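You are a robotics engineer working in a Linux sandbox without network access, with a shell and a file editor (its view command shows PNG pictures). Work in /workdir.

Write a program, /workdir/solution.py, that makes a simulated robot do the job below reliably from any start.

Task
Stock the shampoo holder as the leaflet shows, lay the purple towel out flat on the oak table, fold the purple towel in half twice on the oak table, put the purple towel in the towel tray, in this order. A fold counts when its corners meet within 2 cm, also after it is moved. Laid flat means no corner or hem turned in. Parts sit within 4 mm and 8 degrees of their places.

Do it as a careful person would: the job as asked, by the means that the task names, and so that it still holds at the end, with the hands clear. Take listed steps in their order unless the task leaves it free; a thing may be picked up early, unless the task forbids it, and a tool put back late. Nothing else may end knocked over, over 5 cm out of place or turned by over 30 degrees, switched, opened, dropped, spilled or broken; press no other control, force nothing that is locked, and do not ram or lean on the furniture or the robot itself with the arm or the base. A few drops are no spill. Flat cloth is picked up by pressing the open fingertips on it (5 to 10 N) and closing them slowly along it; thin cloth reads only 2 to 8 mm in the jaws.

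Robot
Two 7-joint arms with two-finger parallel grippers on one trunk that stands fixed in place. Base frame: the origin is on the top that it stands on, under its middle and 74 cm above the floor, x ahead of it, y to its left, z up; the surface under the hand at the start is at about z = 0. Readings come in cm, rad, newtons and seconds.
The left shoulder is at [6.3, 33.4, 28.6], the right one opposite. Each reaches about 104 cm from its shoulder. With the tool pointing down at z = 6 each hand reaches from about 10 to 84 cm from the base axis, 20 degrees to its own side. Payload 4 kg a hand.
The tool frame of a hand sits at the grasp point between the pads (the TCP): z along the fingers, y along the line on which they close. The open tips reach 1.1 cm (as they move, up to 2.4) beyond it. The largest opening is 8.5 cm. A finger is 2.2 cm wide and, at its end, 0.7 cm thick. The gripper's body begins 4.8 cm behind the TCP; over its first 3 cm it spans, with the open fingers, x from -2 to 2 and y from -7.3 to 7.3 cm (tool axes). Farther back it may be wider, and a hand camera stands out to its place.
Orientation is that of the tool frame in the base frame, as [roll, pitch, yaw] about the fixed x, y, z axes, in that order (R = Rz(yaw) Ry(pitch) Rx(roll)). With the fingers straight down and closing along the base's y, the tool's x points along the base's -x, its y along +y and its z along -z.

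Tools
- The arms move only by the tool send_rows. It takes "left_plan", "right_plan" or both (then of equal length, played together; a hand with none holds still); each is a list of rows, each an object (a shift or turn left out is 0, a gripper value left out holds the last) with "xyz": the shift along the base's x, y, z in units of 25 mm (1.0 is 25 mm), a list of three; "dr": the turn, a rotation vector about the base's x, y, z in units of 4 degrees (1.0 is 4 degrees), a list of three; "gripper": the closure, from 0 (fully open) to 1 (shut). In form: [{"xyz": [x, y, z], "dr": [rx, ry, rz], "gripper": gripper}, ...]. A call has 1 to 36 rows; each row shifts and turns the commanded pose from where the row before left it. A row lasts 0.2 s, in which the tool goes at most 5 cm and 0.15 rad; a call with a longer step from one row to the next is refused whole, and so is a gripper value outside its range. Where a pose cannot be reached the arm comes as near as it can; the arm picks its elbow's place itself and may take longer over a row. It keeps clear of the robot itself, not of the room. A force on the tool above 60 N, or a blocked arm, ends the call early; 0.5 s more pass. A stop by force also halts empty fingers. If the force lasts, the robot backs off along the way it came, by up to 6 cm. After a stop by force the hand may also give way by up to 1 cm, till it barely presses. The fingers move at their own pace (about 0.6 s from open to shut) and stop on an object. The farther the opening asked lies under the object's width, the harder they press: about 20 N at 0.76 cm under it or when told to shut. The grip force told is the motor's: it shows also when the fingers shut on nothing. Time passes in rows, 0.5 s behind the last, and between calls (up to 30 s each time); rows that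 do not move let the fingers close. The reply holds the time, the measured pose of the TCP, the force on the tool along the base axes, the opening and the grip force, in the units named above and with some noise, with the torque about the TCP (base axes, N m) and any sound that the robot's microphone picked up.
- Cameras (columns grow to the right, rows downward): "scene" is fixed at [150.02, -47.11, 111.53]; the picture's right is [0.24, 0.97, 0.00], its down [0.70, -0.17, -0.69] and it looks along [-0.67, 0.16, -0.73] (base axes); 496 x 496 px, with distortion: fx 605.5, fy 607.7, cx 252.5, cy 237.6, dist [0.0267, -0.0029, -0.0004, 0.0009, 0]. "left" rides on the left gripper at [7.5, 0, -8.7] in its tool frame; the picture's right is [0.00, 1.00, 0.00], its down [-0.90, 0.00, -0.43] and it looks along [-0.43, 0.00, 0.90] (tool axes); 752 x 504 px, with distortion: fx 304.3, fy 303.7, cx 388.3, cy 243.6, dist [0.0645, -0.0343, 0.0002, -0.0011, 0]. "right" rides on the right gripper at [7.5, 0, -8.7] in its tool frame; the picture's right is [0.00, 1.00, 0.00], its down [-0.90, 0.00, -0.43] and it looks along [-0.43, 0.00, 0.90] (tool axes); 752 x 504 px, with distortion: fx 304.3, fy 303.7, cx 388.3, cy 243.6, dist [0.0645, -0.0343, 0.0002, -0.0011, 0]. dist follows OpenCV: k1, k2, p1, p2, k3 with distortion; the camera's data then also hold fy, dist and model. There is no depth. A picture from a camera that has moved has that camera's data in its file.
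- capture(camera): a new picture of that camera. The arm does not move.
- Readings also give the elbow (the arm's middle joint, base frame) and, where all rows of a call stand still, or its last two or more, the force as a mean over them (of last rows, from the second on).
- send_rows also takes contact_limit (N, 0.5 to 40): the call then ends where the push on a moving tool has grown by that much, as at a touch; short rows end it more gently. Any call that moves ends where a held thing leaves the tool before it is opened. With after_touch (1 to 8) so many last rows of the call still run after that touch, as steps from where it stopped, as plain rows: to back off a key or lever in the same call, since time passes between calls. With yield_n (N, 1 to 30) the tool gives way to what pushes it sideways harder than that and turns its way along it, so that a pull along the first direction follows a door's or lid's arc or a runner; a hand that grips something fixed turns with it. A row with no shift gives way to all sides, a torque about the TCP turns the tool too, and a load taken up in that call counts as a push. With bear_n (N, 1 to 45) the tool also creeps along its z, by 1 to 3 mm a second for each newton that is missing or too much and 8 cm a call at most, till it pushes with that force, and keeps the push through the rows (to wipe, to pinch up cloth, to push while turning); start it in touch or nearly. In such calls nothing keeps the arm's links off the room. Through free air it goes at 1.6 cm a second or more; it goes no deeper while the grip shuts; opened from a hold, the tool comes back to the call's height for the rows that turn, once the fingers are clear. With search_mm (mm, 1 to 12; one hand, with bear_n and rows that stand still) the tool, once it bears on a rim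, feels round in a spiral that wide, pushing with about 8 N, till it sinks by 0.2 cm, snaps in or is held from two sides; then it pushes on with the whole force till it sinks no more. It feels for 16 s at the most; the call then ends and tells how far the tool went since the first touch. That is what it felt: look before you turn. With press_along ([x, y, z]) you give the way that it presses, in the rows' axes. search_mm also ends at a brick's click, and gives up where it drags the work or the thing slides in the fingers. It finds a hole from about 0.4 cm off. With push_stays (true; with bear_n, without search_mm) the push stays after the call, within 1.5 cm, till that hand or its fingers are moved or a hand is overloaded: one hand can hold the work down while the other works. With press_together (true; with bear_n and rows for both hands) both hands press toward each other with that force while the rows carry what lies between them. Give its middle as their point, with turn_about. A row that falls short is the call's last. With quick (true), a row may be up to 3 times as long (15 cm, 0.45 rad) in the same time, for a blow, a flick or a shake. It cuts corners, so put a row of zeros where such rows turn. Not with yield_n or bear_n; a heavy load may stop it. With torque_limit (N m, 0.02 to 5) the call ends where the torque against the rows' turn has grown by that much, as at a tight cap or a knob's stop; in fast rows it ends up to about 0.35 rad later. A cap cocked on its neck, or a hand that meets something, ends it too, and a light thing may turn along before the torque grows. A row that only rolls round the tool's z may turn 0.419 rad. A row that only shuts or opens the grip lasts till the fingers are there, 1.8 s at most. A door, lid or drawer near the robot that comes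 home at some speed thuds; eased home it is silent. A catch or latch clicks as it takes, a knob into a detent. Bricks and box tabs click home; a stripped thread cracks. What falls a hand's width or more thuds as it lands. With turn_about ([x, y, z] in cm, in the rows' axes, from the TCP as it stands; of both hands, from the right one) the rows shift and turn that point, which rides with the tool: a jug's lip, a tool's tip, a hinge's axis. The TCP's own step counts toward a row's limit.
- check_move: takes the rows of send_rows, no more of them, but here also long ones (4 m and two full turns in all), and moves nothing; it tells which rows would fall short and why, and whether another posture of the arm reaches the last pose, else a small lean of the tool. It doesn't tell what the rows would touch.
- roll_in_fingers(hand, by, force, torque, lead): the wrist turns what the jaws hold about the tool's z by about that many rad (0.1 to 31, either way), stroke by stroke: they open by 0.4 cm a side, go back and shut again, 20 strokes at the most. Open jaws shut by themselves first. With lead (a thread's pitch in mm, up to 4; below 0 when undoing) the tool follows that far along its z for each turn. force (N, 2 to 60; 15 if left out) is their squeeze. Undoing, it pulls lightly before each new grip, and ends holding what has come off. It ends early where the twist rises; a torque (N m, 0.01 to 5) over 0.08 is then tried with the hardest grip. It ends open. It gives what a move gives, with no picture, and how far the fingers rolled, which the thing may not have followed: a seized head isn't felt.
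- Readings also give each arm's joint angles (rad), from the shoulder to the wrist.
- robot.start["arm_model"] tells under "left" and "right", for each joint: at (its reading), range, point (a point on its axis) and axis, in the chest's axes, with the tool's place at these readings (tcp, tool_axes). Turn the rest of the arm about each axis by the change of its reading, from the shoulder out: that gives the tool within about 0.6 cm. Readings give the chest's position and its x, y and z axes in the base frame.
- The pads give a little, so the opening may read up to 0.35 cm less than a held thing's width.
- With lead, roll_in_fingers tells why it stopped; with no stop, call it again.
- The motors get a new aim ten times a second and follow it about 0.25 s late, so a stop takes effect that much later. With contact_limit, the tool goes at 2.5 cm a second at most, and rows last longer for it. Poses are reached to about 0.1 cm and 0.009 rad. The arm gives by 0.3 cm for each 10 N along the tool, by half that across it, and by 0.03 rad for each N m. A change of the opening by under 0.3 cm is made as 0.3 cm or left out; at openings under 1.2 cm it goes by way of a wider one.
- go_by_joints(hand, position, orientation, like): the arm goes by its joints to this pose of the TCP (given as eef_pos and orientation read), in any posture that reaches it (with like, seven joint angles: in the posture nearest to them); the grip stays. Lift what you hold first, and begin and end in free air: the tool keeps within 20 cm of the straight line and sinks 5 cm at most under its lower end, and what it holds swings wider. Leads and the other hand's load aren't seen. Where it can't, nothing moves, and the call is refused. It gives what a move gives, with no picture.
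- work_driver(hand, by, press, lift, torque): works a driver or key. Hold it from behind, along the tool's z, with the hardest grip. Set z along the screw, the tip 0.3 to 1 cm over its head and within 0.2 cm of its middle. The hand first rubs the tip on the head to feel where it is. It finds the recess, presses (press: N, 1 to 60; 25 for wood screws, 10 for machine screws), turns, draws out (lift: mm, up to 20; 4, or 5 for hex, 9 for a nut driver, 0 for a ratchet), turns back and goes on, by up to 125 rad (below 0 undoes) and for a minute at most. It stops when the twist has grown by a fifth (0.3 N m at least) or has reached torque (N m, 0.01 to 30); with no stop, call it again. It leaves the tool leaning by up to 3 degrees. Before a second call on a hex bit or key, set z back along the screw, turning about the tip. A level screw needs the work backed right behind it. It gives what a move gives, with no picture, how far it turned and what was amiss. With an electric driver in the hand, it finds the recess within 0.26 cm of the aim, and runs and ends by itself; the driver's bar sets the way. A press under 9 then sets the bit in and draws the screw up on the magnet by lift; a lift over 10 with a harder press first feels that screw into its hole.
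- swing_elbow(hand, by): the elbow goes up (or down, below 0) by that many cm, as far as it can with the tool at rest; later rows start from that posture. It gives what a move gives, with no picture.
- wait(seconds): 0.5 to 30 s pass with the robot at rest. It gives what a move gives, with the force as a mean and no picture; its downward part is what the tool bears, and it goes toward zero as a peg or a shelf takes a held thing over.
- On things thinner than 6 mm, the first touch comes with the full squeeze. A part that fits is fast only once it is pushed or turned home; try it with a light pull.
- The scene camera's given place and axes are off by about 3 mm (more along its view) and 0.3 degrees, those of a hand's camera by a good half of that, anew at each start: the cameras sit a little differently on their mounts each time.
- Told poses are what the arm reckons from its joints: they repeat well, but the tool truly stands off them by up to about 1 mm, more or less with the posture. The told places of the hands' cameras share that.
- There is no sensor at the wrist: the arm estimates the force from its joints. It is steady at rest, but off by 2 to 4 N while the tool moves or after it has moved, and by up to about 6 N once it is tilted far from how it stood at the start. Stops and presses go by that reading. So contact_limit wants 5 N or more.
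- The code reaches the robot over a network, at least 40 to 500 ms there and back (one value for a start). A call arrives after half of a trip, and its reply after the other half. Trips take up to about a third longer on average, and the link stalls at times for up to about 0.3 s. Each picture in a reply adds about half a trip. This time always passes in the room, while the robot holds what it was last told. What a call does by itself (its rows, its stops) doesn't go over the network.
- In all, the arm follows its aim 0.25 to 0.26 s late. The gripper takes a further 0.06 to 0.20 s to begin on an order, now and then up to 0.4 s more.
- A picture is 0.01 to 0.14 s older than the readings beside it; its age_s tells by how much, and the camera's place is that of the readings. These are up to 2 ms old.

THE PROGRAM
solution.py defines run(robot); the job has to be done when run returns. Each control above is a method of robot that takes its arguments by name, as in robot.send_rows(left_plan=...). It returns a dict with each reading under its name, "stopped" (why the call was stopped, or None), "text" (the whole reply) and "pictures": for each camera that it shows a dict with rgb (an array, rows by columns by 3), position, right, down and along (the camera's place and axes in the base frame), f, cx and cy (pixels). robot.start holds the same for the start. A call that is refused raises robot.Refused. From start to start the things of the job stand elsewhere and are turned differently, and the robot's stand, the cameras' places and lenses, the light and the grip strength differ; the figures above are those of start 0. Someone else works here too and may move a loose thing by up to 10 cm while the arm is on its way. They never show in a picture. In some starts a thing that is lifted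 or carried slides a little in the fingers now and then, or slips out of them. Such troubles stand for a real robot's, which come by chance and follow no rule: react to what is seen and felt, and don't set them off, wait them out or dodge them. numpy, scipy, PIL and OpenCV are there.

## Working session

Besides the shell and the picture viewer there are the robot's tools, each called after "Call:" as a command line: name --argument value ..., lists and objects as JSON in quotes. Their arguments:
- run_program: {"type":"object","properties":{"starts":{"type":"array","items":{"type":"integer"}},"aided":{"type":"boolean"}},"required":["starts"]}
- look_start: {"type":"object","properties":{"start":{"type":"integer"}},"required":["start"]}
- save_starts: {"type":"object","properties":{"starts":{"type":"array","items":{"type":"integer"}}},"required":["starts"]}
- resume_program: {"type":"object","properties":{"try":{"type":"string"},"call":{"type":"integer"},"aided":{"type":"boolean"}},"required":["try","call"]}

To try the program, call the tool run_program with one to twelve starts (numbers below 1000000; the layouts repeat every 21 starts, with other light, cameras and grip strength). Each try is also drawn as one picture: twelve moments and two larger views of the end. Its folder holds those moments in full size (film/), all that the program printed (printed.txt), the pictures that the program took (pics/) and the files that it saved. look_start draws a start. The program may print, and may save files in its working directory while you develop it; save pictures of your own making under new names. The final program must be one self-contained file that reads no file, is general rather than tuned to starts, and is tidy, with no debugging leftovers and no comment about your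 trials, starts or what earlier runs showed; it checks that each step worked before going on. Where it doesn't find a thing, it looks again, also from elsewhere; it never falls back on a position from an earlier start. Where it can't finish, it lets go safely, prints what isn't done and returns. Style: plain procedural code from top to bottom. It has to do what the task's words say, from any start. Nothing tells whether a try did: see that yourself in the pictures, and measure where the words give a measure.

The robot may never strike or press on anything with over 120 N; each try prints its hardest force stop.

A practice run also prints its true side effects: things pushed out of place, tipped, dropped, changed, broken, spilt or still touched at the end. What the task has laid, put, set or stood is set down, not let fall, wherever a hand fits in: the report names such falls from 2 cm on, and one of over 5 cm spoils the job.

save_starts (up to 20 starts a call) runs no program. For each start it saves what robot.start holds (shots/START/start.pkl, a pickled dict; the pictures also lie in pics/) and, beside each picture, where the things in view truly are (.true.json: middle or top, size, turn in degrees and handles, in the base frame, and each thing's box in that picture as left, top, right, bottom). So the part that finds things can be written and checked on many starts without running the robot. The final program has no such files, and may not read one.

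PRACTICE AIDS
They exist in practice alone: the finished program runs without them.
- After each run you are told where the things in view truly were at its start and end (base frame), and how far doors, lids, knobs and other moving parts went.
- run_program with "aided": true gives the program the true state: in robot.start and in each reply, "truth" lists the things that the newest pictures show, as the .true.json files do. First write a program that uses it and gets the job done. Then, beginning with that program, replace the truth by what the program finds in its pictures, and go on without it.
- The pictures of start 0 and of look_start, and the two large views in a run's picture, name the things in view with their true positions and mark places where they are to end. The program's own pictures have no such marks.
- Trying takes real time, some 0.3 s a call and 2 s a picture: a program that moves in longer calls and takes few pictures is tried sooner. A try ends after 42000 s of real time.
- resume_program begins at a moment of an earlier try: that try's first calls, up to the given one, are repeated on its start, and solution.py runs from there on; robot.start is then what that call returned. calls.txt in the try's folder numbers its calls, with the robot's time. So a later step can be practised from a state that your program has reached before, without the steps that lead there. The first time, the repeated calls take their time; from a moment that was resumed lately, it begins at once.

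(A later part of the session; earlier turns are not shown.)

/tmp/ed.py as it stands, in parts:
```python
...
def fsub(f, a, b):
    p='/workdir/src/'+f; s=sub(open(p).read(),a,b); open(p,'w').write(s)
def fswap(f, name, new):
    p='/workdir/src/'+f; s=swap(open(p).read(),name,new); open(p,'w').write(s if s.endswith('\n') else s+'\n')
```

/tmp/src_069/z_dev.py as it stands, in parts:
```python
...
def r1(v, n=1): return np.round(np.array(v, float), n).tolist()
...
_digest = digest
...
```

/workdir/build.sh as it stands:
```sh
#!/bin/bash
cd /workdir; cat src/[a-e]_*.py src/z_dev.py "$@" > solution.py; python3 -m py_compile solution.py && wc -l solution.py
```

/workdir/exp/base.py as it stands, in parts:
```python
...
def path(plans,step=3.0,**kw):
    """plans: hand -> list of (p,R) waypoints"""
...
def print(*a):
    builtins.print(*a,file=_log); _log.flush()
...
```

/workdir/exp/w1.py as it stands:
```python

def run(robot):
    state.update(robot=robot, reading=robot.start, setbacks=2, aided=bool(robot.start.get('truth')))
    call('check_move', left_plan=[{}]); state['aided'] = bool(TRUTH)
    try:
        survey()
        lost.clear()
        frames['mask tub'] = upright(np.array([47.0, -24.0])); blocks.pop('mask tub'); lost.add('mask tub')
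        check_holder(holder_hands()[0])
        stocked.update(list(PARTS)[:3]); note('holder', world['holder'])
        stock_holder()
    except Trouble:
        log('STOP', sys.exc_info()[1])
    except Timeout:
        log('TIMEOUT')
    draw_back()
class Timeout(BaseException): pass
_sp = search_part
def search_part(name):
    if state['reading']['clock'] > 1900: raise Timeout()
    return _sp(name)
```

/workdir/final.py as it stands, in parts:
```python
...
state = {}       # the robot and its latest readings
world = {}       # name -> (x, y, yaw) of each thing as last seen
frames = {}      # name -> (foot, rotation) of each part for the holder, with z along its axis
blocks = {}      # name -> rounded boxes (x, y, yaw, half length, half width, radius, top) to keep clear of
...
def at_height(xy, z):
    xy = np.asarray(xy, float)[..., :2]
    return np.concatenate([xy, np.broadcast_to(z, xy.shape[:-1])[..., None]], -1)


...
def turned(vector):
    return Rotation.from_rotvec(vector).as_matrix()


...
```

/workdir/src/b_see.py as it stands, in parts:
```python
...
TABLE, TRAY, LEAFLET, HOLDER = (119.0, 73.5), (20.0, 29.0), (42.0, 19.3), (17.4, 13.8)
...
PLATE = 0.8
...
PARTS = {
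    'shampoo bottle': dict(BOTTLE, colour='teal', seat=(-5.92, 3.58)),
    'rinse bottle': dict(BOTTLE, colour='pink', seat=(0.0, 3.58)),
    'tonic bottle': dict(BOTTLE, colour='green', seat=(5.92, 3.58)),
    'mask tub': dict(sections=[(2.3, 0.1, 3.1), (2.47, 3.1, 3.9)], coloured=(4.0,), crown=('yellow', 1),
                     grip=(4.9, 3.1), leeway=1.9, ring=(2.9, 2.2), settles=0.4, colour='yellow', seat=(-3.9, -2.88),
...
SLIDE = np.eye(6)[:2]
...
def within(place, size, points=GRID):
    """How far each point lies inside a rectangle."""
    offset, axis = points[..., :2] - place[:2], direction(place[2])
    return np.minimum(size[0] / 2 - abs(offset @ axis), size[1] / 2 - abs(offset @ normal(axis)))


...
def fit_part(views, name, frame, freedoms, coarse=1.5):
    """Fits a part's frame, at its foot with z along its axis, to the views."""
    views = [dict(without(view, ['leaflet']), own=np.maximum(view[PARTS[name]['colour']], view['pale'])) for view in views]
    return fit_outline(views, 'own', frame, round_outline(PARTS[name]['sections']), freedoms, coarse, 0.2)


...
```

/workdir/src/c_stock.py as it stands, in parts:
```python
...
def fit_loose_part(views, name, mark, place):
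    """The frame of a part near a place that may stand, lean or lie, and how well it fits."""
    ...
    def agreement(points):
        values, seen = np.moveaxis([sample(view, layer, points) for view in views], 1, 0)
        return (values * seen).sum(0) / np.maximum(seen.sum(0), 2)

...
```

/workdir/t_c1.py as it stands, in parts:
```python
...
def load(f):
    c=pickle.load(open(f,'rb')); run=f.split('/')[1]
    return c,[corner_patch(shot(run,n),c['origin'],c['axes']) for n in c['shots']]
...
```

```bash
cd /workdir; grep -av "shot \|^\[[0-9]*\] *check\|^\[[0-9]*\] holder" runs/070_start265/log.txt | cut -c1-210 | head -150
```

```text
[607] tray score 0.9
[607] scores [0.8, 0.8]
[607] spot shampoo bottle [49.0, -11.0] 0.47
[607] spot rinse bottle [53.0, -14.0] 0.59
[607] spot tonic bottle [58.5, -17.5] 0.63
[607] spot mask tub [60.0, -17.5] 0.21
[607] spot scalp brush [71.0, -11.0] 0.9
[633] calib right [51.77, -17.93, -0.12, 0.03, -0.06] 0.022
[633] label [0.0, 3.72]
[636] spot mask tub yellow False [60.5, -20.0] 0.06
[677] spot mask tub yellow True [60.0, -17.5] 0.23
[689] search mask tub 0.35 [60.3, -17.0, 7.5] [63.97, -17.81, 3.98] [-1.0, -0.01, -0.02] centre [62.0, -17.8, 3.9] [None]
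[729] spot mask tub yellow True [60.0, -17.0] 0.2
[743] search mask tub 0.3 [60.0, -18.6, 6.1] [64.17, -19.19, 6.06] [-1.0, -0.01, -0.01] centre [62.2, -19.2, 6.0] [None]
[750] spot mask tub pale False [47.0, -34.0] 0.67
[764] search mask tub 1.29 [47.2, -33.7, 3.4] [47.58, -34.16, 0.03] [-0.1, -0.01, 1.0] centre [47.4, -34.2, 2.0] [None]
[764] plan mask tub right 11.4 [46.9, -18.3, 0.8] [0.4, 0.4, -0.83] [0.0, 0.56, -0.83]
[774] nadir [47.32, -34.35, 0.0] 0.0 [None]
[774] plan mask tub right 11.3 [46.9, -18.3, 0.8] [-0.11, -0.11, -0.99] [0.04, 0.14, -0.99]
[785] pre [0.01, -0.06, 0.0] 0.8 [None]
[789] grip 4.65 None
[792]    > 133 stopped in row 4 (right hand): the held thing left the tool; the commanded pose is now the measured one
[792] TROUBLE the right hand did not arrive [[47.1, -34.2, 6.1], ('tilt', 180), ('foot_top_z', [4.0, 8.2])]
[800] spot mask tub yellow False [60.5, -19.0] 0.22
[810] search mask tub 0.26 [60.2, -18.7, 7.5] [63.66, -19.96, 4.6] [-0.9, 0.08, 0.44] centre [61.9, -19.8, 5.4] [[47.1, -34.2, 6.1], ('tilt', 180), ('foot_top_z', [4.0, 8.2])]
[850] spot mask tub yellow True [60.0, -17.5] 0.23
[864] search mask tub 0.32 [60.3, -18.9, 7.2] [57.87, -22.94, 6.37] [0.47, 0.88, -0.04] centre [58.8, -21.2, 6.3] [[47.1, -34.2, 6.1], ('tilt', 180), ('foot_top_z', [4.0, 8.2])]
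[906] spot mask tub yellow True [60.0, -18.5] 0.19
[918] search mask tub 0.39 [60.3, -18.5, 5.8] [56.64, -16.99, 5.29] [0.76, -0.64, -0.1] centre [58.1, -18.2, 5.1] [[47.1, -34.2, 6.1], ('tilt', 180), ('foot_top_z', [4.0, 8.2])]
[925] spot mask tub pale False [47.0, -34.5] 0.67
[936] search mask tub 1.27 [47.4, -33.4, 3.3] [47.58, -33.9, -0.01] [-0.01, 0.03, 1.0] centre [47.6, -33.8, 1.9] [[47.1, -34.2, 6.1], ('tilt', 180), ('foot_top_z', [4.0, 8.2])]
[936] plan mask tub right 13.2 [46.9, -18.3, 0.8] [-0.15, -0.55, -0.83] [-0.15, 0.55, -0.83]
[946] nadir [47.54, -34.03, 0.0] 0.0 [[47.1, -34.2, 6.1], ('tilt', 180), ('foot_top_z', [4.0, 8.2])]
[946] plan mask tub right 13.7 [47.0, -18.3, 0.8] [-0.15, -0.26, -0.96] [0.0, 0.3, -0.96]
[956] pre [-0.01, -0.0, 0.0] 0.91 [[47.1, -34.2, 6.1], ('tilt', 180), ('foot_top_z', [4.0, 8.2])]
[961] grip 4.67 None
[975] slide [0.35, -0.05, 0.12] [-0.43, -0.8]
[975] hover None [-0.36, 0.0, 2.1] [46.95, -18.3, 0.8] False
[980]    > 241 stopped in row 11 (right hand): the force on the tool changed by as much as was asked; the commanded pose now lies on the row's line, as far along as the tool got
[980] down [46.95, -18.31, 1.99] [-0.6, 1.8, 0.5] None
[985]    > 242 the right tool went since the first touch: [-0.09, -0.37, -1.18]
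[985]    > 242 stopped in row 3 (right hand): it sank and bears again, or is held from two sides; the commanded pose is now the measured one
[985] SEARCH [46.89, -18.73, 0.79] [-1.5, 1.4, -0.6] None
[988] left [[46.9, -18.6, 2.9], ('tilt', 180), ('foot_top_z', [0.8, 5.0])] False
[988] plan scalp brush right 10.8 [53.6, -22.4, 0.8] [0.14, -0.04, -0.99] [0.11, 0.11, -0.99]
[992] spot mask tub yellow False [60.5, -21.0] 0.08
[1028] spot mask tub yellow True [60.0, -17.5] 0.19
[1043] search mask tub 0.37 [60.2, -18.7, 5.8] [57.51, -23.14, 5.53] [0.47, 0.88, 0.01] centre [58.4, -21.4, 5.6] [[46.9, -18.6, 2.9], ('tilt', 180), ('foot_top_z', [0.8, 5.0])]
[1085] spot mask tub yellow True [60.5, -18.0] 0.26
[1098] search mask tub 0.39 [61.0, -18.0, 7.5] [61.17, -22.89, 5.62] [-0.2, 0.92, -0.32] centre [60.8, -21.1, 5.0] [[46.9, -18.6, 2.9], ('tilt', 180), ('foot_top_z', [0.8, 5.0])]
[1105] spot mask tub pale False [46.0, -19.0] 0.67
[1120] search mask tub 1.1 [46.7, -18.2, 4.4] [46.86, -19.1, 3.32] [-0.15, 0.65, 0.74] centre [46.6, -17.8, 4.8] [[46.9, -18.6, 2.9], ('tilt', 180), ('foot_top_z', [0.8, 5.0])]
[1120] plan mask tub right 3.3 [46.9, -18.3, 0.8] [-0.1, 0.44, -0.89] [-0.47, 0.81, -0.36]
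[1127] plan mask tub right 3.3 [46.9, -18.3, 0.8] [-0.1, 0.44, -0.89] [-0.47, 0.81, -0.36]
[1131] pre [0.19, -0.07, 0.0] 0.51 [[46.9, -18.6, 2.9], ('tilt', 180), ('foot_top_z', [0.8, 5.0])]
[1136] grip 4.44 None
[1141] slide [-0.5, 0.33, -0.19] [-0.58, -1.05]
[1141] hover None [-1.59, -0.0, 1.71] [46.93, -18.32, 0.8] False
[1144]    > 340 stopped in row 4 (right hand): the force on the tool changed by as much as was asked; the commanded pose now lies on the row's line, as far along as the tool got
[1144] down [46.94, -18.32, 3.61] [-1.9, 1.7, -0.5] None
[1153]    > 341 the right tool went since the first touch: [-0.02, -0.05, -0.14]
[1153]    > 341 stopped in row 3 (right hand): it sank and bears again, or is held from two sides; the commanded pose is now the measured one
[1153] SEARCH [46.79, -18.41, 3.42] [-2.0, 2.4, -2.7] None
[1157] slide [-0.92, 0.58, -0.35] [-0.18, -0.81]
[1157] hover None [-2.02, -0.0, 1.91] [46.0, -36.0, 0.0] False
[1161]    > 346 stopped in row 11 (right hand): the force on the tool changed by as much as was asked; the commanded pose now lies on the row's line, as far along as the tool got
[1164] left [[44.5, -32.6, 2.1], ('tilt', 180), ('foot_top_z', [0.0, 4.2])] False
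[1164] plan mask tub right 11.0 [46.9, -18.3, 0.8] [-0.0, -0.0, -1.0] [-0.0, -0.0, -1.0]
[1170] nadir [46.0, -36.0, 0.0] 0.0 [[44.5, -32.6, 2.1], ('tilt', 180), ('foot_top_z', [0.0, 4.2])]
[1170] TROUBLE the mask tub was not seen where it was [[44.5, -32.6, 2.1], ('tilt', 180), ('foot_top_z', [0.0, 4.2])]
[1180] spot mask tub yellow False [60.5, -18.5] 0.23
[1191] search mask tub 0.46 [60.8, -18.0, 6.5] [63.57, -20.13, 5.05] [-0.74, 0.61, 0.3] centre [62.1, -18.9, 5.6] [[44.5, -32.6, 2.1], ('tilt', 180), ('foot_top_z', [0.0, 4.2])]
[1232] spot mask tub yellow True [60.0, -17.5] 0.24
[1245] search mask tub 0.29 [60.2, -18.9, 6.7] [56.42, -17.74, 6.46] [0.99, 0.07, -0.13] centre [58.3, -17.6, 6.2] [[44.5, -32.6, 2.1], ('tilt', 180), ('foot_top_z', [0.0, 4.2])]
[1285] spot mask tub yellow True [60.0, -17.0] 0.23
[1298] search mask tub 0.21 [61.0, -18.0, 7.0] [60.26, -22.15, 4.45] [0.54, 0.6, 0.59] centre [61.3, -21.0, 5.6] [[44.5, -32.6, 2.1], ('tilt', 180), ('foot_top_z', [0.0, 4.2])]
[1304] spot mask tub pale False [44.5, -33.0] 0.67
[1318] search mask tub 1.29 [44.4, -32.0, 3.4] [44.59, -32.57, 0.02] [-0.03, 0.06, 1.0] centre [44.5, -32.4, 2.0] [[44.5, -32.6, 2.1], ('tilt', 180), ('foot_top_z', [0.0, 4.2])]
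[1318] plan mask tub right 11.8 [46.9, -18.3, 0.8] [-0.04, 0.14, -0.99] [0.04, 0.14, -0.99]
[1327] nadir [44.57, -32.51, 0.0] 0.0 [[44.5, -32.6, 2.1], ('tilt', 180), ('foot_top_z', [0.0, 4.2])]
[1327] TROUBLE the mask tub was not seen where it was [[44.5, -32.6, 2.1], ('tilt', 180), ('foot_top_z', [0.0, 4.2])]
[1336] spot mask tub yellow False [59.0, -19.5] 0.12
[1346] search mask tub 0.25 [60.5, -18.2, 6.7] [63.98, -19.54, 4.63] [-0.91, -0.07, 0.42] centre [62.2, -19.7, 5.4] [[44.5, -32.6, 2.1], ('tilt', 180), ('foot_top_z', [0.0, 4.2])]
[1388] spot mask tub yellow True [60.0, -18.0] 0.19
[1400] search mask tub 0.2 [61.0, -18.5, 7.5] [59.87, -22.08, 4.2] [0.57, 0.46, 0.68] centre [61.0, -21.2, 5.5] [[44.5, -32.6, 2.1], ('tilt', 180), ('foot_top_z', [0.0, 4.2])]
[1441] spot mask tub yellow True [60.0, -17.5] 0.23
[1456] search mask tub 0.44 [60.8, -18.0, 7.0] [63.87, -19.73, 5.53] [-0.81, 0.51, 0.3] centre [62.3, -18.7, 6.1] [[44.5, -32.6, 2.1], ('tilt', 180), ('foot_top_z', [0.0, 4.2])]
[1462] spot mask tub pale False [44.0, -33.0] 0.67
[1476] search mask tub 1.28 [44.1, -31.9, 3.3] [44.82, -32.26, 0.11] [-0.11, -0.03, 0.99] centre [44.6, -32.3, 2.0] [[44.5, -32.6, 2.1], ('tilt', 180), ('foot_top_z', [0.0, 4.2])]
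[1476] plan mask tub right 12.7 [46.9, -18.3, 0.8] [0.0, -0.0, -1.0] [-0.0, -0.0, -1.0]
[1486] nadir [44.56, -32.54, 0.0] 0.0 [[44.5, -32.6, 2.1], ('tilt', 180), ('foot_top_z', [0.0, 4.2])]
[1486] plan mask tub right 11.9 [47.0, -18.3, 0.8] [-0.08, 0.29, -0.96] [0.0, 0.3, -0.96]
[1488] pre [-0.05, -0.04, 0.0] 0.94 [[44.5, -32.6, 2.1], ('tilt', 180), ('foot_top_z', [0.0, 4.2])]
[1493] grip 4.67 None
[1497] slide [0.05, -0.1, 0.07] [-1.28, -1.29]
[1497] hover None [-0.37, -0.0, 2.06] [46.98, -18.31, 0.8] False
[1502]    > 549 stopped in row 15 (right hand): the force on the tool changed by as much as was asked; the commanded pose now lies on the row's line, as far along as the tool got
[1502] down [46.91, -18.29, 0.79] [-1.0, 1.8, 0.6] None
[1505] left [[46.9, -18.5, 2.9], ('tilt', 180), ('foot_top_z', [0.8, 5.0])] False
[1505] plan scalp brush right 10.8 [53.6, -22.4, 0.8] [0.14, -0.04, -0.99] [0.11, 0.11, -0.99]
[1508] spot mask tub yellow False [60.5, -21.0] 0.08
[1547] spot mask tub yellow True [60.0, -17.0] 0.22
[1560] search mask tub 0.23 [60.2, -18.4, 6.7] [61.64, -21.74, 3.51] [-0.19, 0.43, 0.88] centre [61.3, -20.9, 5.2] [[46.9, -18.5, 2.9], ('tilt', 180), ('foot_top_z', [0.8, 5.0])]
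[1602] spot mask tub yellow True [60.0, -17.0] 0.22
[1615] search mask tub 0.33 [59.9, -17.7, 7.2] [63.07, -19.9, 3.72] [-0.51, 0.5, 0.7] centre [62.1, -18.9, 5.1] [[46.9, -18.5, 2.9], ('tilt', 180), ('foot_top_z', [0.8, 5.0])]
[1622] spot mask tub pale False [46.5, -19.0] 0.67
[1636] search mask tub 1.09 [46.8, -18.2, 4.7] [46.47, -16.64, 7.11] [0.12, -0.46, -0.88] centre [46.7, -17.5, 5.4] [[46.9, -18.5, 2.9], ('tilt', 180), ('foot_top_z', [0.8, 5.0])]
[1636] plan mask tub right 9.2 [58.0, -4.0, 0.0] [-0.2, 0.79, -0.58] [0.15, -0.55, -0.83]
[1642] plan mask tub right 9.2 [58.0, -4.0, 0.0] [-0.2, 0.79, -0.58] [0.15, -0.55, -0.83]
[1652] pre [0.03, 0.6, 0.0] 0.48 [[46.9, -18.5, 2.9], ('tilt', 180), ('foot_top_z', [0.8, 5.0])]
[1657] grip 4.67 None
[1670] slide [-0.29, -0.21, 0.07] [-0.27, -0.59]
[1670] hover None [-0.62, 0.0, 1.92] [58.0, -4.0, 0.0] False
[1676] down [57.97, -3.93, -0.8] [0.9, 2.1, -0.9] None
[1678] left [[58.1, -4.9, 2.4], ('tilt', 88), ('foot_top_z', [-0.9, 5.8])] False
[1680] spot mask tub yellow False [59.0, -6.5] 0.25
[1688] search mask tub 0.92 [58.3, -6.2, 4.3] [57.5, -2.89, 2.39] [0.31, -0.93, 0.2] centre [58.1, -4.7, 2.8] [[58.1, -4.9, 2.4], ('tilt', 88), ('foot_top_z', [-0.9, 5.8])]
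[1688] plan mask tub right 9.7 [58.0, -4.0, 0.0] [-0.07, 0.21, -0.98] [0.34, -0.59, -0.73]
[1694] plan mask tub right 9.7 [58.0, -4.0, 0.0] [-0.07, 0.21, -0.98] [0.34, -0.59, -0.73]
[1703] pre [-0.13, 0.17, 0.0] 0.79 [[58.1, -4.9, 2.4], ('tilt', 88), ('foot_top_z', [-0.9, 5.8])]
[1708] grip 4.83 None
[1712] slide [-1.09, 0.86, -0.47] [-1.46, -1.52]
[1712] hover None [0.81, 0.0, 1.82] [58.0, -4.0, 0.0] False
[1717]    > 675 stopped in row 15 (right hand): the force on the tool changed by as much as was asked; the commanded pose now lies on the row's line, as far along as the tool got
[1717] down [57.97, -3.99, 1.03] [1.4, 2.5, -0.4] None
[1720] left [[56.6, -1.5, 2.1], ('tilt', 0), ('foot_top_z', [0.0, 4.2])] False
[1723] spot mask tub yellow False [57.0, -1.0] 0.66
[1734] search mask tub 1.02 [57.2, -2.1, 3.1] [56.12, -1.42, 4.5] [0.35, 0.02, -0.94] centre [56.8, -1.4, 2.7] [[56.6, -1.5, 2.1], ('tilt', 0), ('foot_top_z', [0.0, 4.2])]
[1734] plan mask tub right 9.3 [58.0, -4.0, 0.0] [-0.36, 0.62, -0.7] [0.34, -0.59, -0.73]
[1734] plan mask tub right 9.3 [58.0, -4.0, 0.0] [-0.36, 0.62, -0.7] [0.34, -0.59, -0.73]
[1740] plan mask tub right 9.2 [58.0, -4.0, 0.0] [-0.36, 0.62, -0.7] [0.34, -0.59, -0.73]
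[1746] pre [-0.04, -0.29, 0.0] 0.77 [[56.6, -1.5, 2.1], ('tilt', 0), ('foot_top_z', [0.0, 4.2])]
[1751] grip 4.83 None
[1758] slide [0.24, -0.06, 0.07] [-0.79, -1.0]
[1758] hover None [0.79, -0.0, 1.87] [58.0, -4.0, 0.0] False
[1764] down [57.99, -4.04, -0.59] [1.5, 1.7, -1.7] None
[1766] left [[57.7, -3.9, 2.4], ('tilt', 88), ('foot_top_z', [-0.9, 5.8])] False
[1769] spot mask tub yellow False [56.5, -2.5] 0.25
[1777] search mask tub 0.86 [56.7, -2.5, 4.3] [58.66, -5.42, 2.4] [-0.5, 0.86, 0.1] centre [57.7, -3.7, 2.6] [[57.7, -3.9, 2.4], ('tilt', 88), ('foot_top_z', [-0.9, 5.8])]
[1777] plan mask tub right 12.6 [58.0, -4.0, 0.0] [0.4, -0.69, -0.6] [-0.14, 0.04, -0.99]
[1784] plan mask tub right 12.6 [58.0, -4.0, 0.0] [0.4, -0.69, -0.6] [-0.14, 0.04, -0.99]
[1794] pre [0.0, 0.09, 0.0] 0.57 [[57.7, -3.9, 2.4], ('tilt', 88), ('foot_top_z', [-0.9, 5.8])]
[1799] grip 4.83 None
[1801]    > 723 stopped in row 3 (right hand): the held thing left the tool; the commanded pose is now the measured one
[1801] TROUBLE the mask tub slipped [[59.7, -6.7, 2.1], ('tilt', 0), ('foot_top_z', [0.0, 4.2])]
[1816] spot mask tub yellow False [60.5, -6.5] 0.64
[1827] search mask tub 1.14 [59.9, -6.4, 3.6] [59.92, -6.36, 0.21] [-0.08, -0.06, 0.99] centre [59.8, -6.5, 2.1] [[59.7, -6.7, 2.1], ('tilt', 0), ('foot_top_z', [0.0, 4.2])]
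[1827] plan mask tub right 12.0 [46.9, -18.3, 0.8] [0.0, 0.0, -1.0] [-0.0, -0.0, -1.0]
[1839] nadir [59.7, -6.54, 0.0] 1.0 [[59.7, -6.7, 2.1], ('tilt', 0), ('foot_top_z', [0.0, 4.2])]
[1839] plan mask tub right 13.3 [47.0, -18.3, 0.8] [0.0, 0.0, -1.0] [-0.0, -0.0, -1.0]
```

```bash
cd /workdir && python3 - <<'E'
import sys,os; sys.path.insert(0,'/tmp')
from ed import *
fsub('b_see.py',"""# A part is known by its colour at the coloured heights, or by its underside where overturning hides that colour.
""","")
fsub('b_see.py',"""coloured=(4.0,), crown=('yellow', 1),
                     grip=(4.9, 3.1), leeway=1.9, ring=(2.9, 2.2), settles=0.4, colour='yellow', seat=(-3.9, -2.88),
                     underside=[('pale', (1.2, 2.8))]),""","""coloured=(4.0,), pale=(1.2, 2.8), crown=('yellow', 1),
                     grip=(4.9, 3.1), leeway=1.9, ring=(2.9, 2.2), settles=0.4, colour='yellow', seat=(-3.9, -2.88)),""")
fswap('b_see.py','marks','''
def marks(name):
    """What a part is known by: a layer, its heights, and whether it shows from the top (1), the foot (-1) or all round (0)."""
    part = PARTS[name]
    if 'pale' in part:
        return [(part['colour'], part['coloured'], 1), ('pale', part['pale'], -1)]
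    return [(part['colour'], part['coloured'], 0)]
''')
fsub('b_see.py',"    layer, heights = mark\n","    layer, heights, _ = mark\n")
fsub('c_stock.py',"    layer, heights = mark\n","    layer, heights, side = mark\n")
fsub('c_stock.py',"""        colour = agreement(origin + np.outer(heights, rotation[:, 2])).mean()
""","""        shows = any(side * (view['position'] - origin) @ rotation[:, 2] >= 0 for view in views)
        colour = shows * agreement(origin + np.outer(heights, rotation[:, 2])).mean()
""")
fsub('c_stock.py',"""    if rotation[2, 2] < -0.8 and within(world['holder'], HOLDER, origin) < -2:
        on_its_head = at_height(origin, part['sections'][-1][2]), turned((0, np.pi, 0))
        return fit_part(views, name, on_its_head, SLIDE)[0], score
""","""    if side < 0 and rotation[2, 2] < -0.7:
        on_its_head = at_height(origin, part['sections'][-1][2] + PLATE), turned((0, np.pi, 0))
        return fit_part(views, name, on_its_head, np.eye(6)[:3], 2.0)[0], score
""")
E
cat > /tmp/off070.py <<'E'
import sys,glob,os,json,time,re
os.makedirs('/tmp/off',exist_ok=True); os.chdir('/tmp/off'); os.system('rm -f *')
src=''.join(open('/workdir/src/'+f).read() for f in sorted(os.listdir('/workdir/src')) if f.endswith('.py'))
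exec(src)
def log(*a): builtins.print('    ',*a)
D='/workdir/runs/070_start265/'
def V(n):
    p=pickle.load(open(D+f'shot{n:03d}.pkl','rb')); p['rgb']=cv2.imdecode(p['png'],1)
    state.update(p['state']); state['reading']=p['reading']; world.update(p['world']); blocks.clear(); blocks.update(p['blocks']); frames.update(p['frames'])
    return _digest(p['name'],p)
shots=[]
for l in open(D+'log.txt'):
    if ' shot ' in l: shots.append(int(l.split()[2]))
    if 'spot mask tub' in l and ('True' in l or 'False' in l): shots=[]; k=int('pale' in l); pl=np.array(eval(re.findall(r'\[.*?\]',l)[1]))
    if 'search mask' in l and float(l.split()[4])>0.6:
        print(l.strip()[:200]); fr,sc=fit_loose_part([V(n) for n in shots],'mask tub',marks('mask tub')[k],pl); print('   ->',r1(fr[0],2),r1(fr[1][:,2],2),r1(sc,2))
E
python3 /tmp/off070.py
```

```text
[764] search mask tub 1.29 [47.2, -33.7, 3.4] [47.58, -34.16, 0.03] [-0.1, -0.01, 1.0] centre [47.4, -34.2, 2.0] [None]
     search mask tub 1.15 [47.2, -33.7, 3.4] [47.12, -34.1, 4.34] [0.14, -0.04, -0.99] centre [47.4, -34.2, 2.4] [None]
   -> [47.3, -34.15, 4.3] [0.0, 0.0, -1.0] 1.15
[936] search mask tub 1.27 [47.4, -33.4, 3.3] [47.58, -33.9, -0.01] [-0.01, 0.03, 1.0] centre [47.6, -33.8, 1.9] [[47.1, -34.2, 6.1], ('tilt', 180), ('foot_top_z', [4.0, 8.2])]
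     search mask tub 1.14 [47.4, -33.4, 3.3] [47.56, -34.12, 4.84] [-0.07, 0.39, -0.92] centre [47.4, -33.4, 3.0] [None]
   -> [47.51, -33.87, 4.21] [0.0, 0.0, -1.0] 1.14
[1120] search mask tub 1.1 [46.7, -18.2, 4.4] [46.86, -19.1, 3.32] [-0.15, 0.65, 0.74] centre [46.6, -17.8, 4.8] [[46.9, -18.6, 2.9], ('tilt', 180), ('foot_top_z', [0.8, 5.0])]
     search mask tub 1.1 [46.7, -18.2, 4.4] [46.33, -16.51, 6.68] [0.16, -0.56, -0.81] centre [46.6, -17.6, 5.1] [None]
   -> [46.85, -18.44, 6.77] [0.0, 0.0, -1.0] 1.1
[1318] search mask tub 1.29 [44.4, -32.0, 3.4] [44.59, -32.57, 0.02] [-0.03, 0.06, 1.0] centre [44.5, -32.4, 2.0] [[44.5, -32.6, 2.1], ('tilt', 180), ('foot_top_z', [0.0, 4.2])]
     search mask tub 1.16 [44.4, -32.0, 3.4] [44.37, -32.28, 4.33] [0.09, -0.09, -0.99] centre [44.6, -32.5, 2.4] [None]
   -> [44.54, -32.4, 4.3] [0.0, 0.0, -1.0] 1.16
[1476] search mask tub 1.28 [44.1, -31.9, 3.3] [44.82, -32.26, 0.11] [-0.11, -0.03, 0.99] centre [44.6, -32.3, 2.0] [[44.5, -32.6, 2.1], ('tilt', 180), ('foot_top_z', [0.0, 4.2])]
     search mask tub 1.14 [44.1, -31.9, 3.3] [44.27, -32.29, 4.37] [0.17, -0.02, -0.99] centre [44.6, -32.3, 2.4] [None]
   -> [44.5, -32.34, 4.35] [0.0, 0.0, -1.0] 1.14
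[1636] search mask tub 1.09 [46.8, -18.2, 4.7] [46.47, -16.64, 7.11] [0.12, -0.46, -0.88] centre [46.7, -17.5, 5.4] [[46.9, -18.5, 2.9], ('tilt', 180), ('foot_top_z', [0.8, 5.0])]
     search mask tub 1.09 [46.8, -18.2, 4.7] [46.47, -16.64, 7.11] [0.12, -0.46, -0.88] centre [46.7, -17.5, 5.4] [None]
   -> [46.84, -18.34, 6.47] [0.0, 0.0, -1.0] 1.09
[1688] search mask tub 0.92 [58.3, -6.2, 4.3] [57.5, -2.89, 2.39] [0.31, -0.93, 0.2] centre [58.1, -4.7, 2.8] [[58.1, -4.9, 2.4], ('tilt', 88), ('foot_top_z', [-0.9, 5.8])]
     search mask tub 0.92 [58.3, -6.2, 4.3] [57.5, -2.89, 2.39] [0.31, -0.93, 0.2] centre [58.1, -4.7, 2.8] [None]
   -> [57.5, -2.89, 2.39] [0.31, -0.93, 0.2] 0.92
[1734] search mask tub 1.02 [57.2, -2.1, 3.1] [56.12, -1.42, 4.5] [0.35, 0.02, -0.94] centre [56.8, -1.4, 2.7] [[56.6, -1.5, 2.1], ('tilt', 0), ('foot_top_z', [0.0, 4.2])]
     search mask tub 0.99 [57.2, -2.1, 3.1] [56.53, -1.31, 0.12] [-0.02, -0.04, 1.0] centre [56.5, -1.4, 2.1] [None]
   -> [56.44, -1.47, 0.0] [0.0, 0.0, 1.0] 0.99
[1777] search mask tub 0.86 [56.7, -2.5, 4.3] [58.66, -5.42, 2.4] [-0.5, 0.86, 0.1] centre [57.7, -3.7, 2.6] [[57.7, -3.9, 2.4], ('tilt', 88), ('foot_top_z', [-0.9, 5.8])]
     search mask tub 0.86 [56.7, -2.5, 4.3] [58.66, -5.42, 2.4] [-0.5, 0.86, 0.1] centre [57.7, -3.7, 2.6] [None]
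   -> [58.66, -5.42, 2.4] [-0.5, 0.86, 0.1] 0.86
[1827] search mask tub 1.14 [59.9, -6.4, 3.6] [59.92, -6.36, 0.21] [-0.08, -0.06, 0.99] centre [59.8, -6.5, 2.1] [[59.7, -6.7, 2.1], ('tilt', 0), ('foot_top_z', [0.0, 4.2])]
     search mask tub 1.14 [59.9, -6.4, 3.6] [59.92, -6.36, 0.21] [-0.08, -0.06, 0.99] centre [59.8, -6.5, 2.1] [None]
   -> [59.61, -6.58, 0.0] [0.0, 0.0, 1.0] 1.14
```

```bash
cd /workdir && python3 strip.py && sed -i 's/> 1900/> 1400/' exp/w1.py && ./build.sh exp/w1.py
```

```text
unused top ['run']
polygon_outline unused {'eye'}
2164 lines; longest 132 3
2304 solution.py
```

Call:
resume_program --try "069_start265" --call 303

```text
start 265: the program ran to its end; ended at 939 s after 214 calls; force stops 0; side effects: none; picture: runs/071_start265/film.png
truly, at the start (base frame, cm): shampoo holder middle [51.8, -18.1, 1.5], turned -31.0 degrees; small shampoo bottle middle [74.7, -21.3, 5.8], turned 55.0 degrees; small rinse bottle middle [65.0, -33.8, 5.8], turned 133.0 degrees; scalp tonic bottle middle [58.0, -1.1, 5.8], turned -32.0 degrees; small mask tub middle [67.5, -46.5, 2.1], turned -95.0 degrees; scalp brush middle [70.4, -10.6, 2.4], turned 153.0 degrees; purple towel middle [61.2, 14.9, 2.1], its own corners [[64.0, 16.3, 0.3], [70.8, 10.0, 1.8], [69.2, 9.5, 4.8], [44.6, 10.6, 0.7]], 30% lying open; oak table top [49.8, 9.0, 0.0], turned 90.0 degrees; towel tray top [68.0, 45.5, 0.5], turned 90.0 degrees; shampoo holder leaflet middle [26.7, -9.9, 13.3], turned 97.0 degrees; towel tray middle [68.0, 45.5, 1.1], turned 90.0 degrees
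truly, at the end (base frame, cm): shampoo holder middle [51.8, -18.1, 1.5], turned -31.0 degrees; small shampoo bottle middle [48.6, -11.9, 6.6], turned -170.0 degrees; small rinse bottle middle [53.7, -15.0, 6.6], turned -107.0 degrees; scalp tonic bottle middle [58.9, -18.1, 6.6], turned 123.0 degrees; small mask tub middle [46.9, -18.5, 2.9], turned 124.0 degrees; scalp brush middle [53.5, -22.5, 3.2], turned -130.0 degrees; purple towel middle [61.2, 14.9, 2.1], its own corners [[64.0, 16.3, 0.3], [70.8, 10.0, 1.8], [69.2, 9.5, 4.8], [44.6, 10.6, 0.7]], 30% lying open; oak table top [49.8, 9.0, 0.0], turned 90.0 degrees; towel tray top [68.0, 45.5, 0.5], turned 90.0 degrees
```

```bash
cd /workdir; grep -av "shot \|^\[[0-9]*\] *check\|^\[[0-9]*\] holder" runs/071_start265/log.txt | cut -c1-190 | head -90
```

```text
[611] tray score 0.9
[611] scores [0.81, 0.8]
[611] spot shampoo bottle [49.0, -11.0] 0.48
[611] spot rinse bottle [53.0, -14.0] 0.57
[611] spot tonic bottle [58.0, -18.0] 0.63
[611] spot mask tub [60.0, -17.5] 0.22
[611] spot scalp brush [71.0, -10.5] 0.9
[637] calib right [51.76, -17.92, -0.12, 0.01, -0.05] 0.02
[637] label [0.0, 3.74]
[641] spot mask tub yellow False [60.5, -20.0] 0.07
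[683] spot mask tub yellow True [60.0, -17.5] 0.22
[694] search mask tub 0.23 [60.2, -17.2, 7.2] [64.26, -18.96, 5.72] [-0.83, 0.47, 0.29] centre [62.6, -18.1, 6.3] [None]
[736] spot mask tub yellow True [60.0, -17.5] 0.23
[750] search mask tub 0.31 [59.6, -19.3, 6.3] [63.03, -18.27, 6.88] [-0.89, -0.32, -0.32] centre [61.3, -18.9, 6.3] [None]
[756] spot mask tub pale False [46.5, -35.0] 0.67
[767] search mask tub 1.15 [47.3, -33.3, 3.4] [47.13, -34.08, 4.29] [0.12, -0.04, -0.99] centre [47.4, -34.2, 2.4] [None]
[767] plan mask tub right 9.9 [46.0, -36.0, 0.0] [-0.3, -0.17, -0.94] [-0.24, 0.9, -0.36]
[767] plan mask tub right 8.5 [46.0, -36.0, 0.0] [-0.3, -0.17, -0.94] [-0.24, 0.9, -0.36]
[772] plan mask tub right 9.4 [46.0, -36.0, 0.0] [-0.42, -0.24, -0.88] [-0.22, 0.84, -0.5]
[776] pre [0.14, 0.1, 0.0] 0.52 [None]
[781] grip 4.83 None
[790] slide [-0.28, 0.07, 0.07] [-1.22, -1.73]
[790] hover None [-1.0, 0.0, 1.55] [46.0, -36.0, 0.0] False
[796]    > 132 stopped in row 19 (right hand): the force on the tool changed by as much as was asked; the commanded pose now lies on the row's line, as far along as the tool got
[796] down [45.98, -36.0, -0.5] [-0.3, 2.1, -0.7] None
[799] left [None] False
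[801] spot mask tub yellow False [46.0, -35.0] 0.25
[810] search mask tub 0.96 [45.5, -34.6, 4.1] [46.38, -37.76, 2.3] [-0.2, 0.94, 0.28] centre [46.0, -35.9, 2.8] [None]
[810] plan mask tub right 14.8 [46.0, -36.0, 0.0] [0.06, -0.28, -0.96] [-0.15, -0.55, -0.83]
[816] plan mask tub right 14.3 [46.0, -36.0, 0.0] [0.12, -0.55, -0.83] [-0.21, -0.21, -0.96]
[821] pre [-0.0, -0.1, 0.0] 0.52 [None]
[826] grip 4.83 None
[838] slide [-0.33, 0.07, 0.06] [-0.55, -1.03]
[838] hover None [-0.38, -0.0, 2.17] [46.0, -36.0, 0.0] False
[843]    > 160 stopped in row 12 (right hand): the force on the tool changed by as much as was asked; the commanded pose now lies on the row's line, as far along as the tool got
[843] down [45.97, -36.05, 1.6] [2.1, 2.1, 0.5] None
[845] left [None] False
[847] spot mask tub yellow False [48.5, -33.0] 0.66
[860] search mask tub 1.13 [47.8, -34.0, 4.4] [47.78, -33.53, 0.06] [-0.01, -0.02, 1.0] centre [47.8, -33.6, 2.0] [None]
[860] plan mask tub right 13.0 [46.9, -18.3, 0.8] [0.15, 0.26, -0.96] [0.0, 0.3, -0.96]
[868] nadir [47.79, -33.65, 0.0] 0.99 [None]
[868] plan mask tub right 12.9 [46.9, -18.3, 0.8] [0.07, 0.13, -0.99] [0.04, 0.14, -0.99]
[871] pre [0.05, 0.01, 0.0] 0.67 [None]
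[876] grip 4.88 None
[880] slide [-0.09, 0.11, -0.09] [-1.81, -1.82]
[880] hover None [0.16, 0.01, 2.22] [46.94, -18.27, 0.8] False
[885]    > 187 stopped in row 16 (right hand): the force on the tool changed by as much as was asked; the commanded pose now lies on the row's line, as far along as the tool got
[885] down [46.93, -18.29, 0.82] [-0.9, 2.3, 0.1] None
[888] left [None] False
[888] plan scalp brush right 10.8 [53.6, -22.4, 0.8] [0.14, -0.04, -0.99] [0.11, 0.11, -0.99]
[893] nadir [70.38, -10.35, 0.0] 0.98 [None]
[893] plan scalp brush right 10.8 [53.6, -22.4, 0.8] [0.13, -0.07, -0.99] [0.11, 0.11, -0.99]
[903] pre [-0.12, -0.15, 0.0] 0.95 [None]
[908] grip 2.97 None
[925] slide [-0.02, -0.21, -0.06] [-1.13, -1.42]
[925] hover None [0.24, 0.01, 2.56] [53.56, -22.42, 0.8] False
[930]    > 209 stopped in row 16 (right hand): the force on the tool changed by as much as was asked; the commanded pose now lies on the row's line, as far along as the tool got
[930] down [53.64, -22.5, 0.88] [1.0, 1.8, -0.9] None
[933] left [None] False
```

```bash
cd /workdir && python3 - <<'E'
import sys,os; sys.path.insert(0,'/tmp')
from ed import *
fsub('c_stock.py',"""        fits.append((quality + 0.5 * colour - 0.2 * afloat + 0.15 * (rotation[2, 2] > 0.99), origin, rotation))
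""","""        fits.append((quality * (colour > 0.1) + 0.5 * colour - 0.2 * afloat + 0.15 * (rotation[2, 2] > 0.99), origin, rotation))
""")
E
python3 /tmp/off070.py | grep -e '->'; python3 strip.py; cp final.py solution.py; cp -r src /tmp/src_072; diff /tmp/solution_069.py solution.py; python3 -c "import solution"
```

```text
   -> [47.3, -34.15, 4.3] [0.0, 0.0, -1.0] 1.15
   -> [47.51, -33.87, 4.21] [0.0, 0.0, -1.0] 1.14
   -> [46.85, -18.44, 6.77] [0.0, 0.0, -1.0] 1.1
   -> [44.54, -32.4, 4.3] [0.0, 0.0, -1.0] 1.16
   -> [44.5, -32.34, 4.35] [0.0, 0.0, -1.0] 1.14
   -> [46.84, -18.34, 6.47] [0.0, 0.0, -1.0] 1.09
   -> [57.5, -2.89, 2.39] [0.31, -0.93, 0.2] 0.92
   -> [56.44, -1.47, 0.0] [0.0, 0.0, 1.0] 0.99
   -> [58.66, -5.42, 2.4] [-0.5, 0.86, 0.1] 0.86
   -> [59.61, -6.58, 0.0] [0.0, 0.0, 1.0] 1.14
unused top ['run']
polygon_outline unused {'eye'}
2164 lines; longest 132 3
399c399
<     'mask tub': dict(sections=[(2.3, 0.1, 3.1), (2.47, 3.1, 3.9)], coloured=(4.0,), crown=('yellow', 1),
---
>     'mask tub': dict(sections=[(2.3, 0.1, 3.1), (2.47, 3.1, 3.9)], coloured=(4.0,), pale=(1.2, 2.8), crown=('yellow', 1),
707,713c707,728
< def spot_part(views, name):
<     """The place on the table over which the views agree best on a part's colour, and that agreement."""
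<     part, views = PARTS[name], [without(view, ['leaflet']) for view in views]
<     on_table, score = within(world['table'], TABLE) > -2, np.zeros(GRID.shape[:2])
<     points = np.array([at_height(GRID[on_table], height) for height in part['coloured']])
<     values, seen = np.moveaxis([sample(view, part['colour'], points) for view in views], 1, 0)
<     score[on_table] = (values * seen).sum((0, 1)) / (seen.sum((0, 1)) + 0.5 * len(points))
---
> def marks(name):
>     """What a part is known by: a layer, its heights, and whether it shows from the top (1), the foot (-1) or all round (0)."""
>     part = PARTS[name]
>     if 'pale' in part:
>         return [(part['colour'], part['coloured'], 1), ('pale', part['pale'], -1)]
>     return [(part['colour'], part['coloured'], 0)]
> 
> 
> def lookalikes(name, layer):
>     """What else shows in the layer that a part is looked for in."""
>     return ['leaflet'] + [part for part in PARTS if layer == 'pale' and part != name]
> 
> 
> def spot_part(views, name, mark):
>     """The place on the table over which the views agree best on a part's mark, and that agreement."""
>     layer, heights, _ = mark
>     views, score = [without(view, lookalikes(name, layer)) for view in views], np.zeros(GRID.shape[:2])
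>     margins = [within(world['table'], TABLE), -within(world['tray'], TRAY), -within(world['leaflet'], LEAFLET)]
>     possible = np.min(margins, 0) > 2 if layer == 'pale' else margins[0] > -2
>     points = np.array([at_height(GRID[possible], height) for height in heights])
>     values, seen = np.moveaxis([sample(view, layer, points) for view in views], 1, 0)
>     score[possible] = (values * seen).sum((0, 1)) / (seen.sum((0, 1)) + 0.5 * len(points))
742c757
<                 place, score = spot_part(views, name)
---
>                 place, score = spot_part(views, name, marks(name)[0])
861c876
< def fit_loose_part(views, name, place):
---
> def fit_loose_part(views, name, mark, place):
863c878,879
<     part, views = PARTS[name], [without(view, ['leaflet']) for view in views]
---
>     layer, heights, side = mark
>     part, views = PARTS[name], [without(view, lookalikes(name, layer)) for view in views]
866c882
<         values, seen = np.moveaxis([sample(view, part['colour'], points) for view in views], 1, 0)
---
>         values, seen = np.moveaxis([sample(view, layer, points) for view in views], 1, 0)
874c890
<         start = centre - np.mean(part['coloured']) * rotation[:, 2], rotation
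---
>         start = centre - np.mean(heights) * rotation[:, 2], rotation
880,881c896,898
<         colour = agreement(origin + np.outer(part['coloured'], rotation[:, 2])).mean()
<         fits.append((quality + 0.5 * colour - 0.2 * afloat + 0.15 * (rotation[2, 2] > 0.99), origin, rotation))
---
>         shows = any(side * (view['position'] - origin) @ rotation[:, 2] >= 0 for view in views)
>         colour = shows * agreement(origin + np.outer(heights, rotation[:, 2])).mean()
>         fits.append((quality * (colour > 0.1) + 0.5 * colour - 0.2 * afloat + 0.15 * (rotation[2, 2] > 0.99), origin, rotation))
882a900,902
>     if side < 0 and rotation[2, 2] < -0.7:
>         on_its_head = at_height(origin, part['sections'][-1][2] + PLATE), turned((0, np.pi, 0))
>         return fit_part(views, name, on_its_head, np.eye(6)[:3], 2.0)[0], score
892a913,920
> def choose_way_over(name):
>     """A part on its head can be turned over any way round; this notes it as leaning a way that leaves room for the hand."""
>     for azimuth in random.permutation(HEADINGS):
>         note_part(name, (frames[name][0], turned(azimuth * UP) @ turned((0, np.pi - 0.01, 0))))
>         if plan_part(name, HANDS):
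>             return
> 
> 
895c923
<     for wide in (False, True, True):
---
>     for mark, wide in itertools.product(marks(name), (False, True, True)):
897c925
<         place, score = spot_part(views, name)
---
>         place, score = spot_part(views, name, mark)
899c927
<             frame, score = fit_loose_part(look_around(hand_near(place), place, 11, 28, 4), name, place)
---
>             frame, score = fit_loose_part(look_around(hand_near(place), place, 11, 28, 4), name, mark, place)
903a932,933
>                 if frame[1][2, 2] < -0.98:
>                     choose_way_over(name)
```

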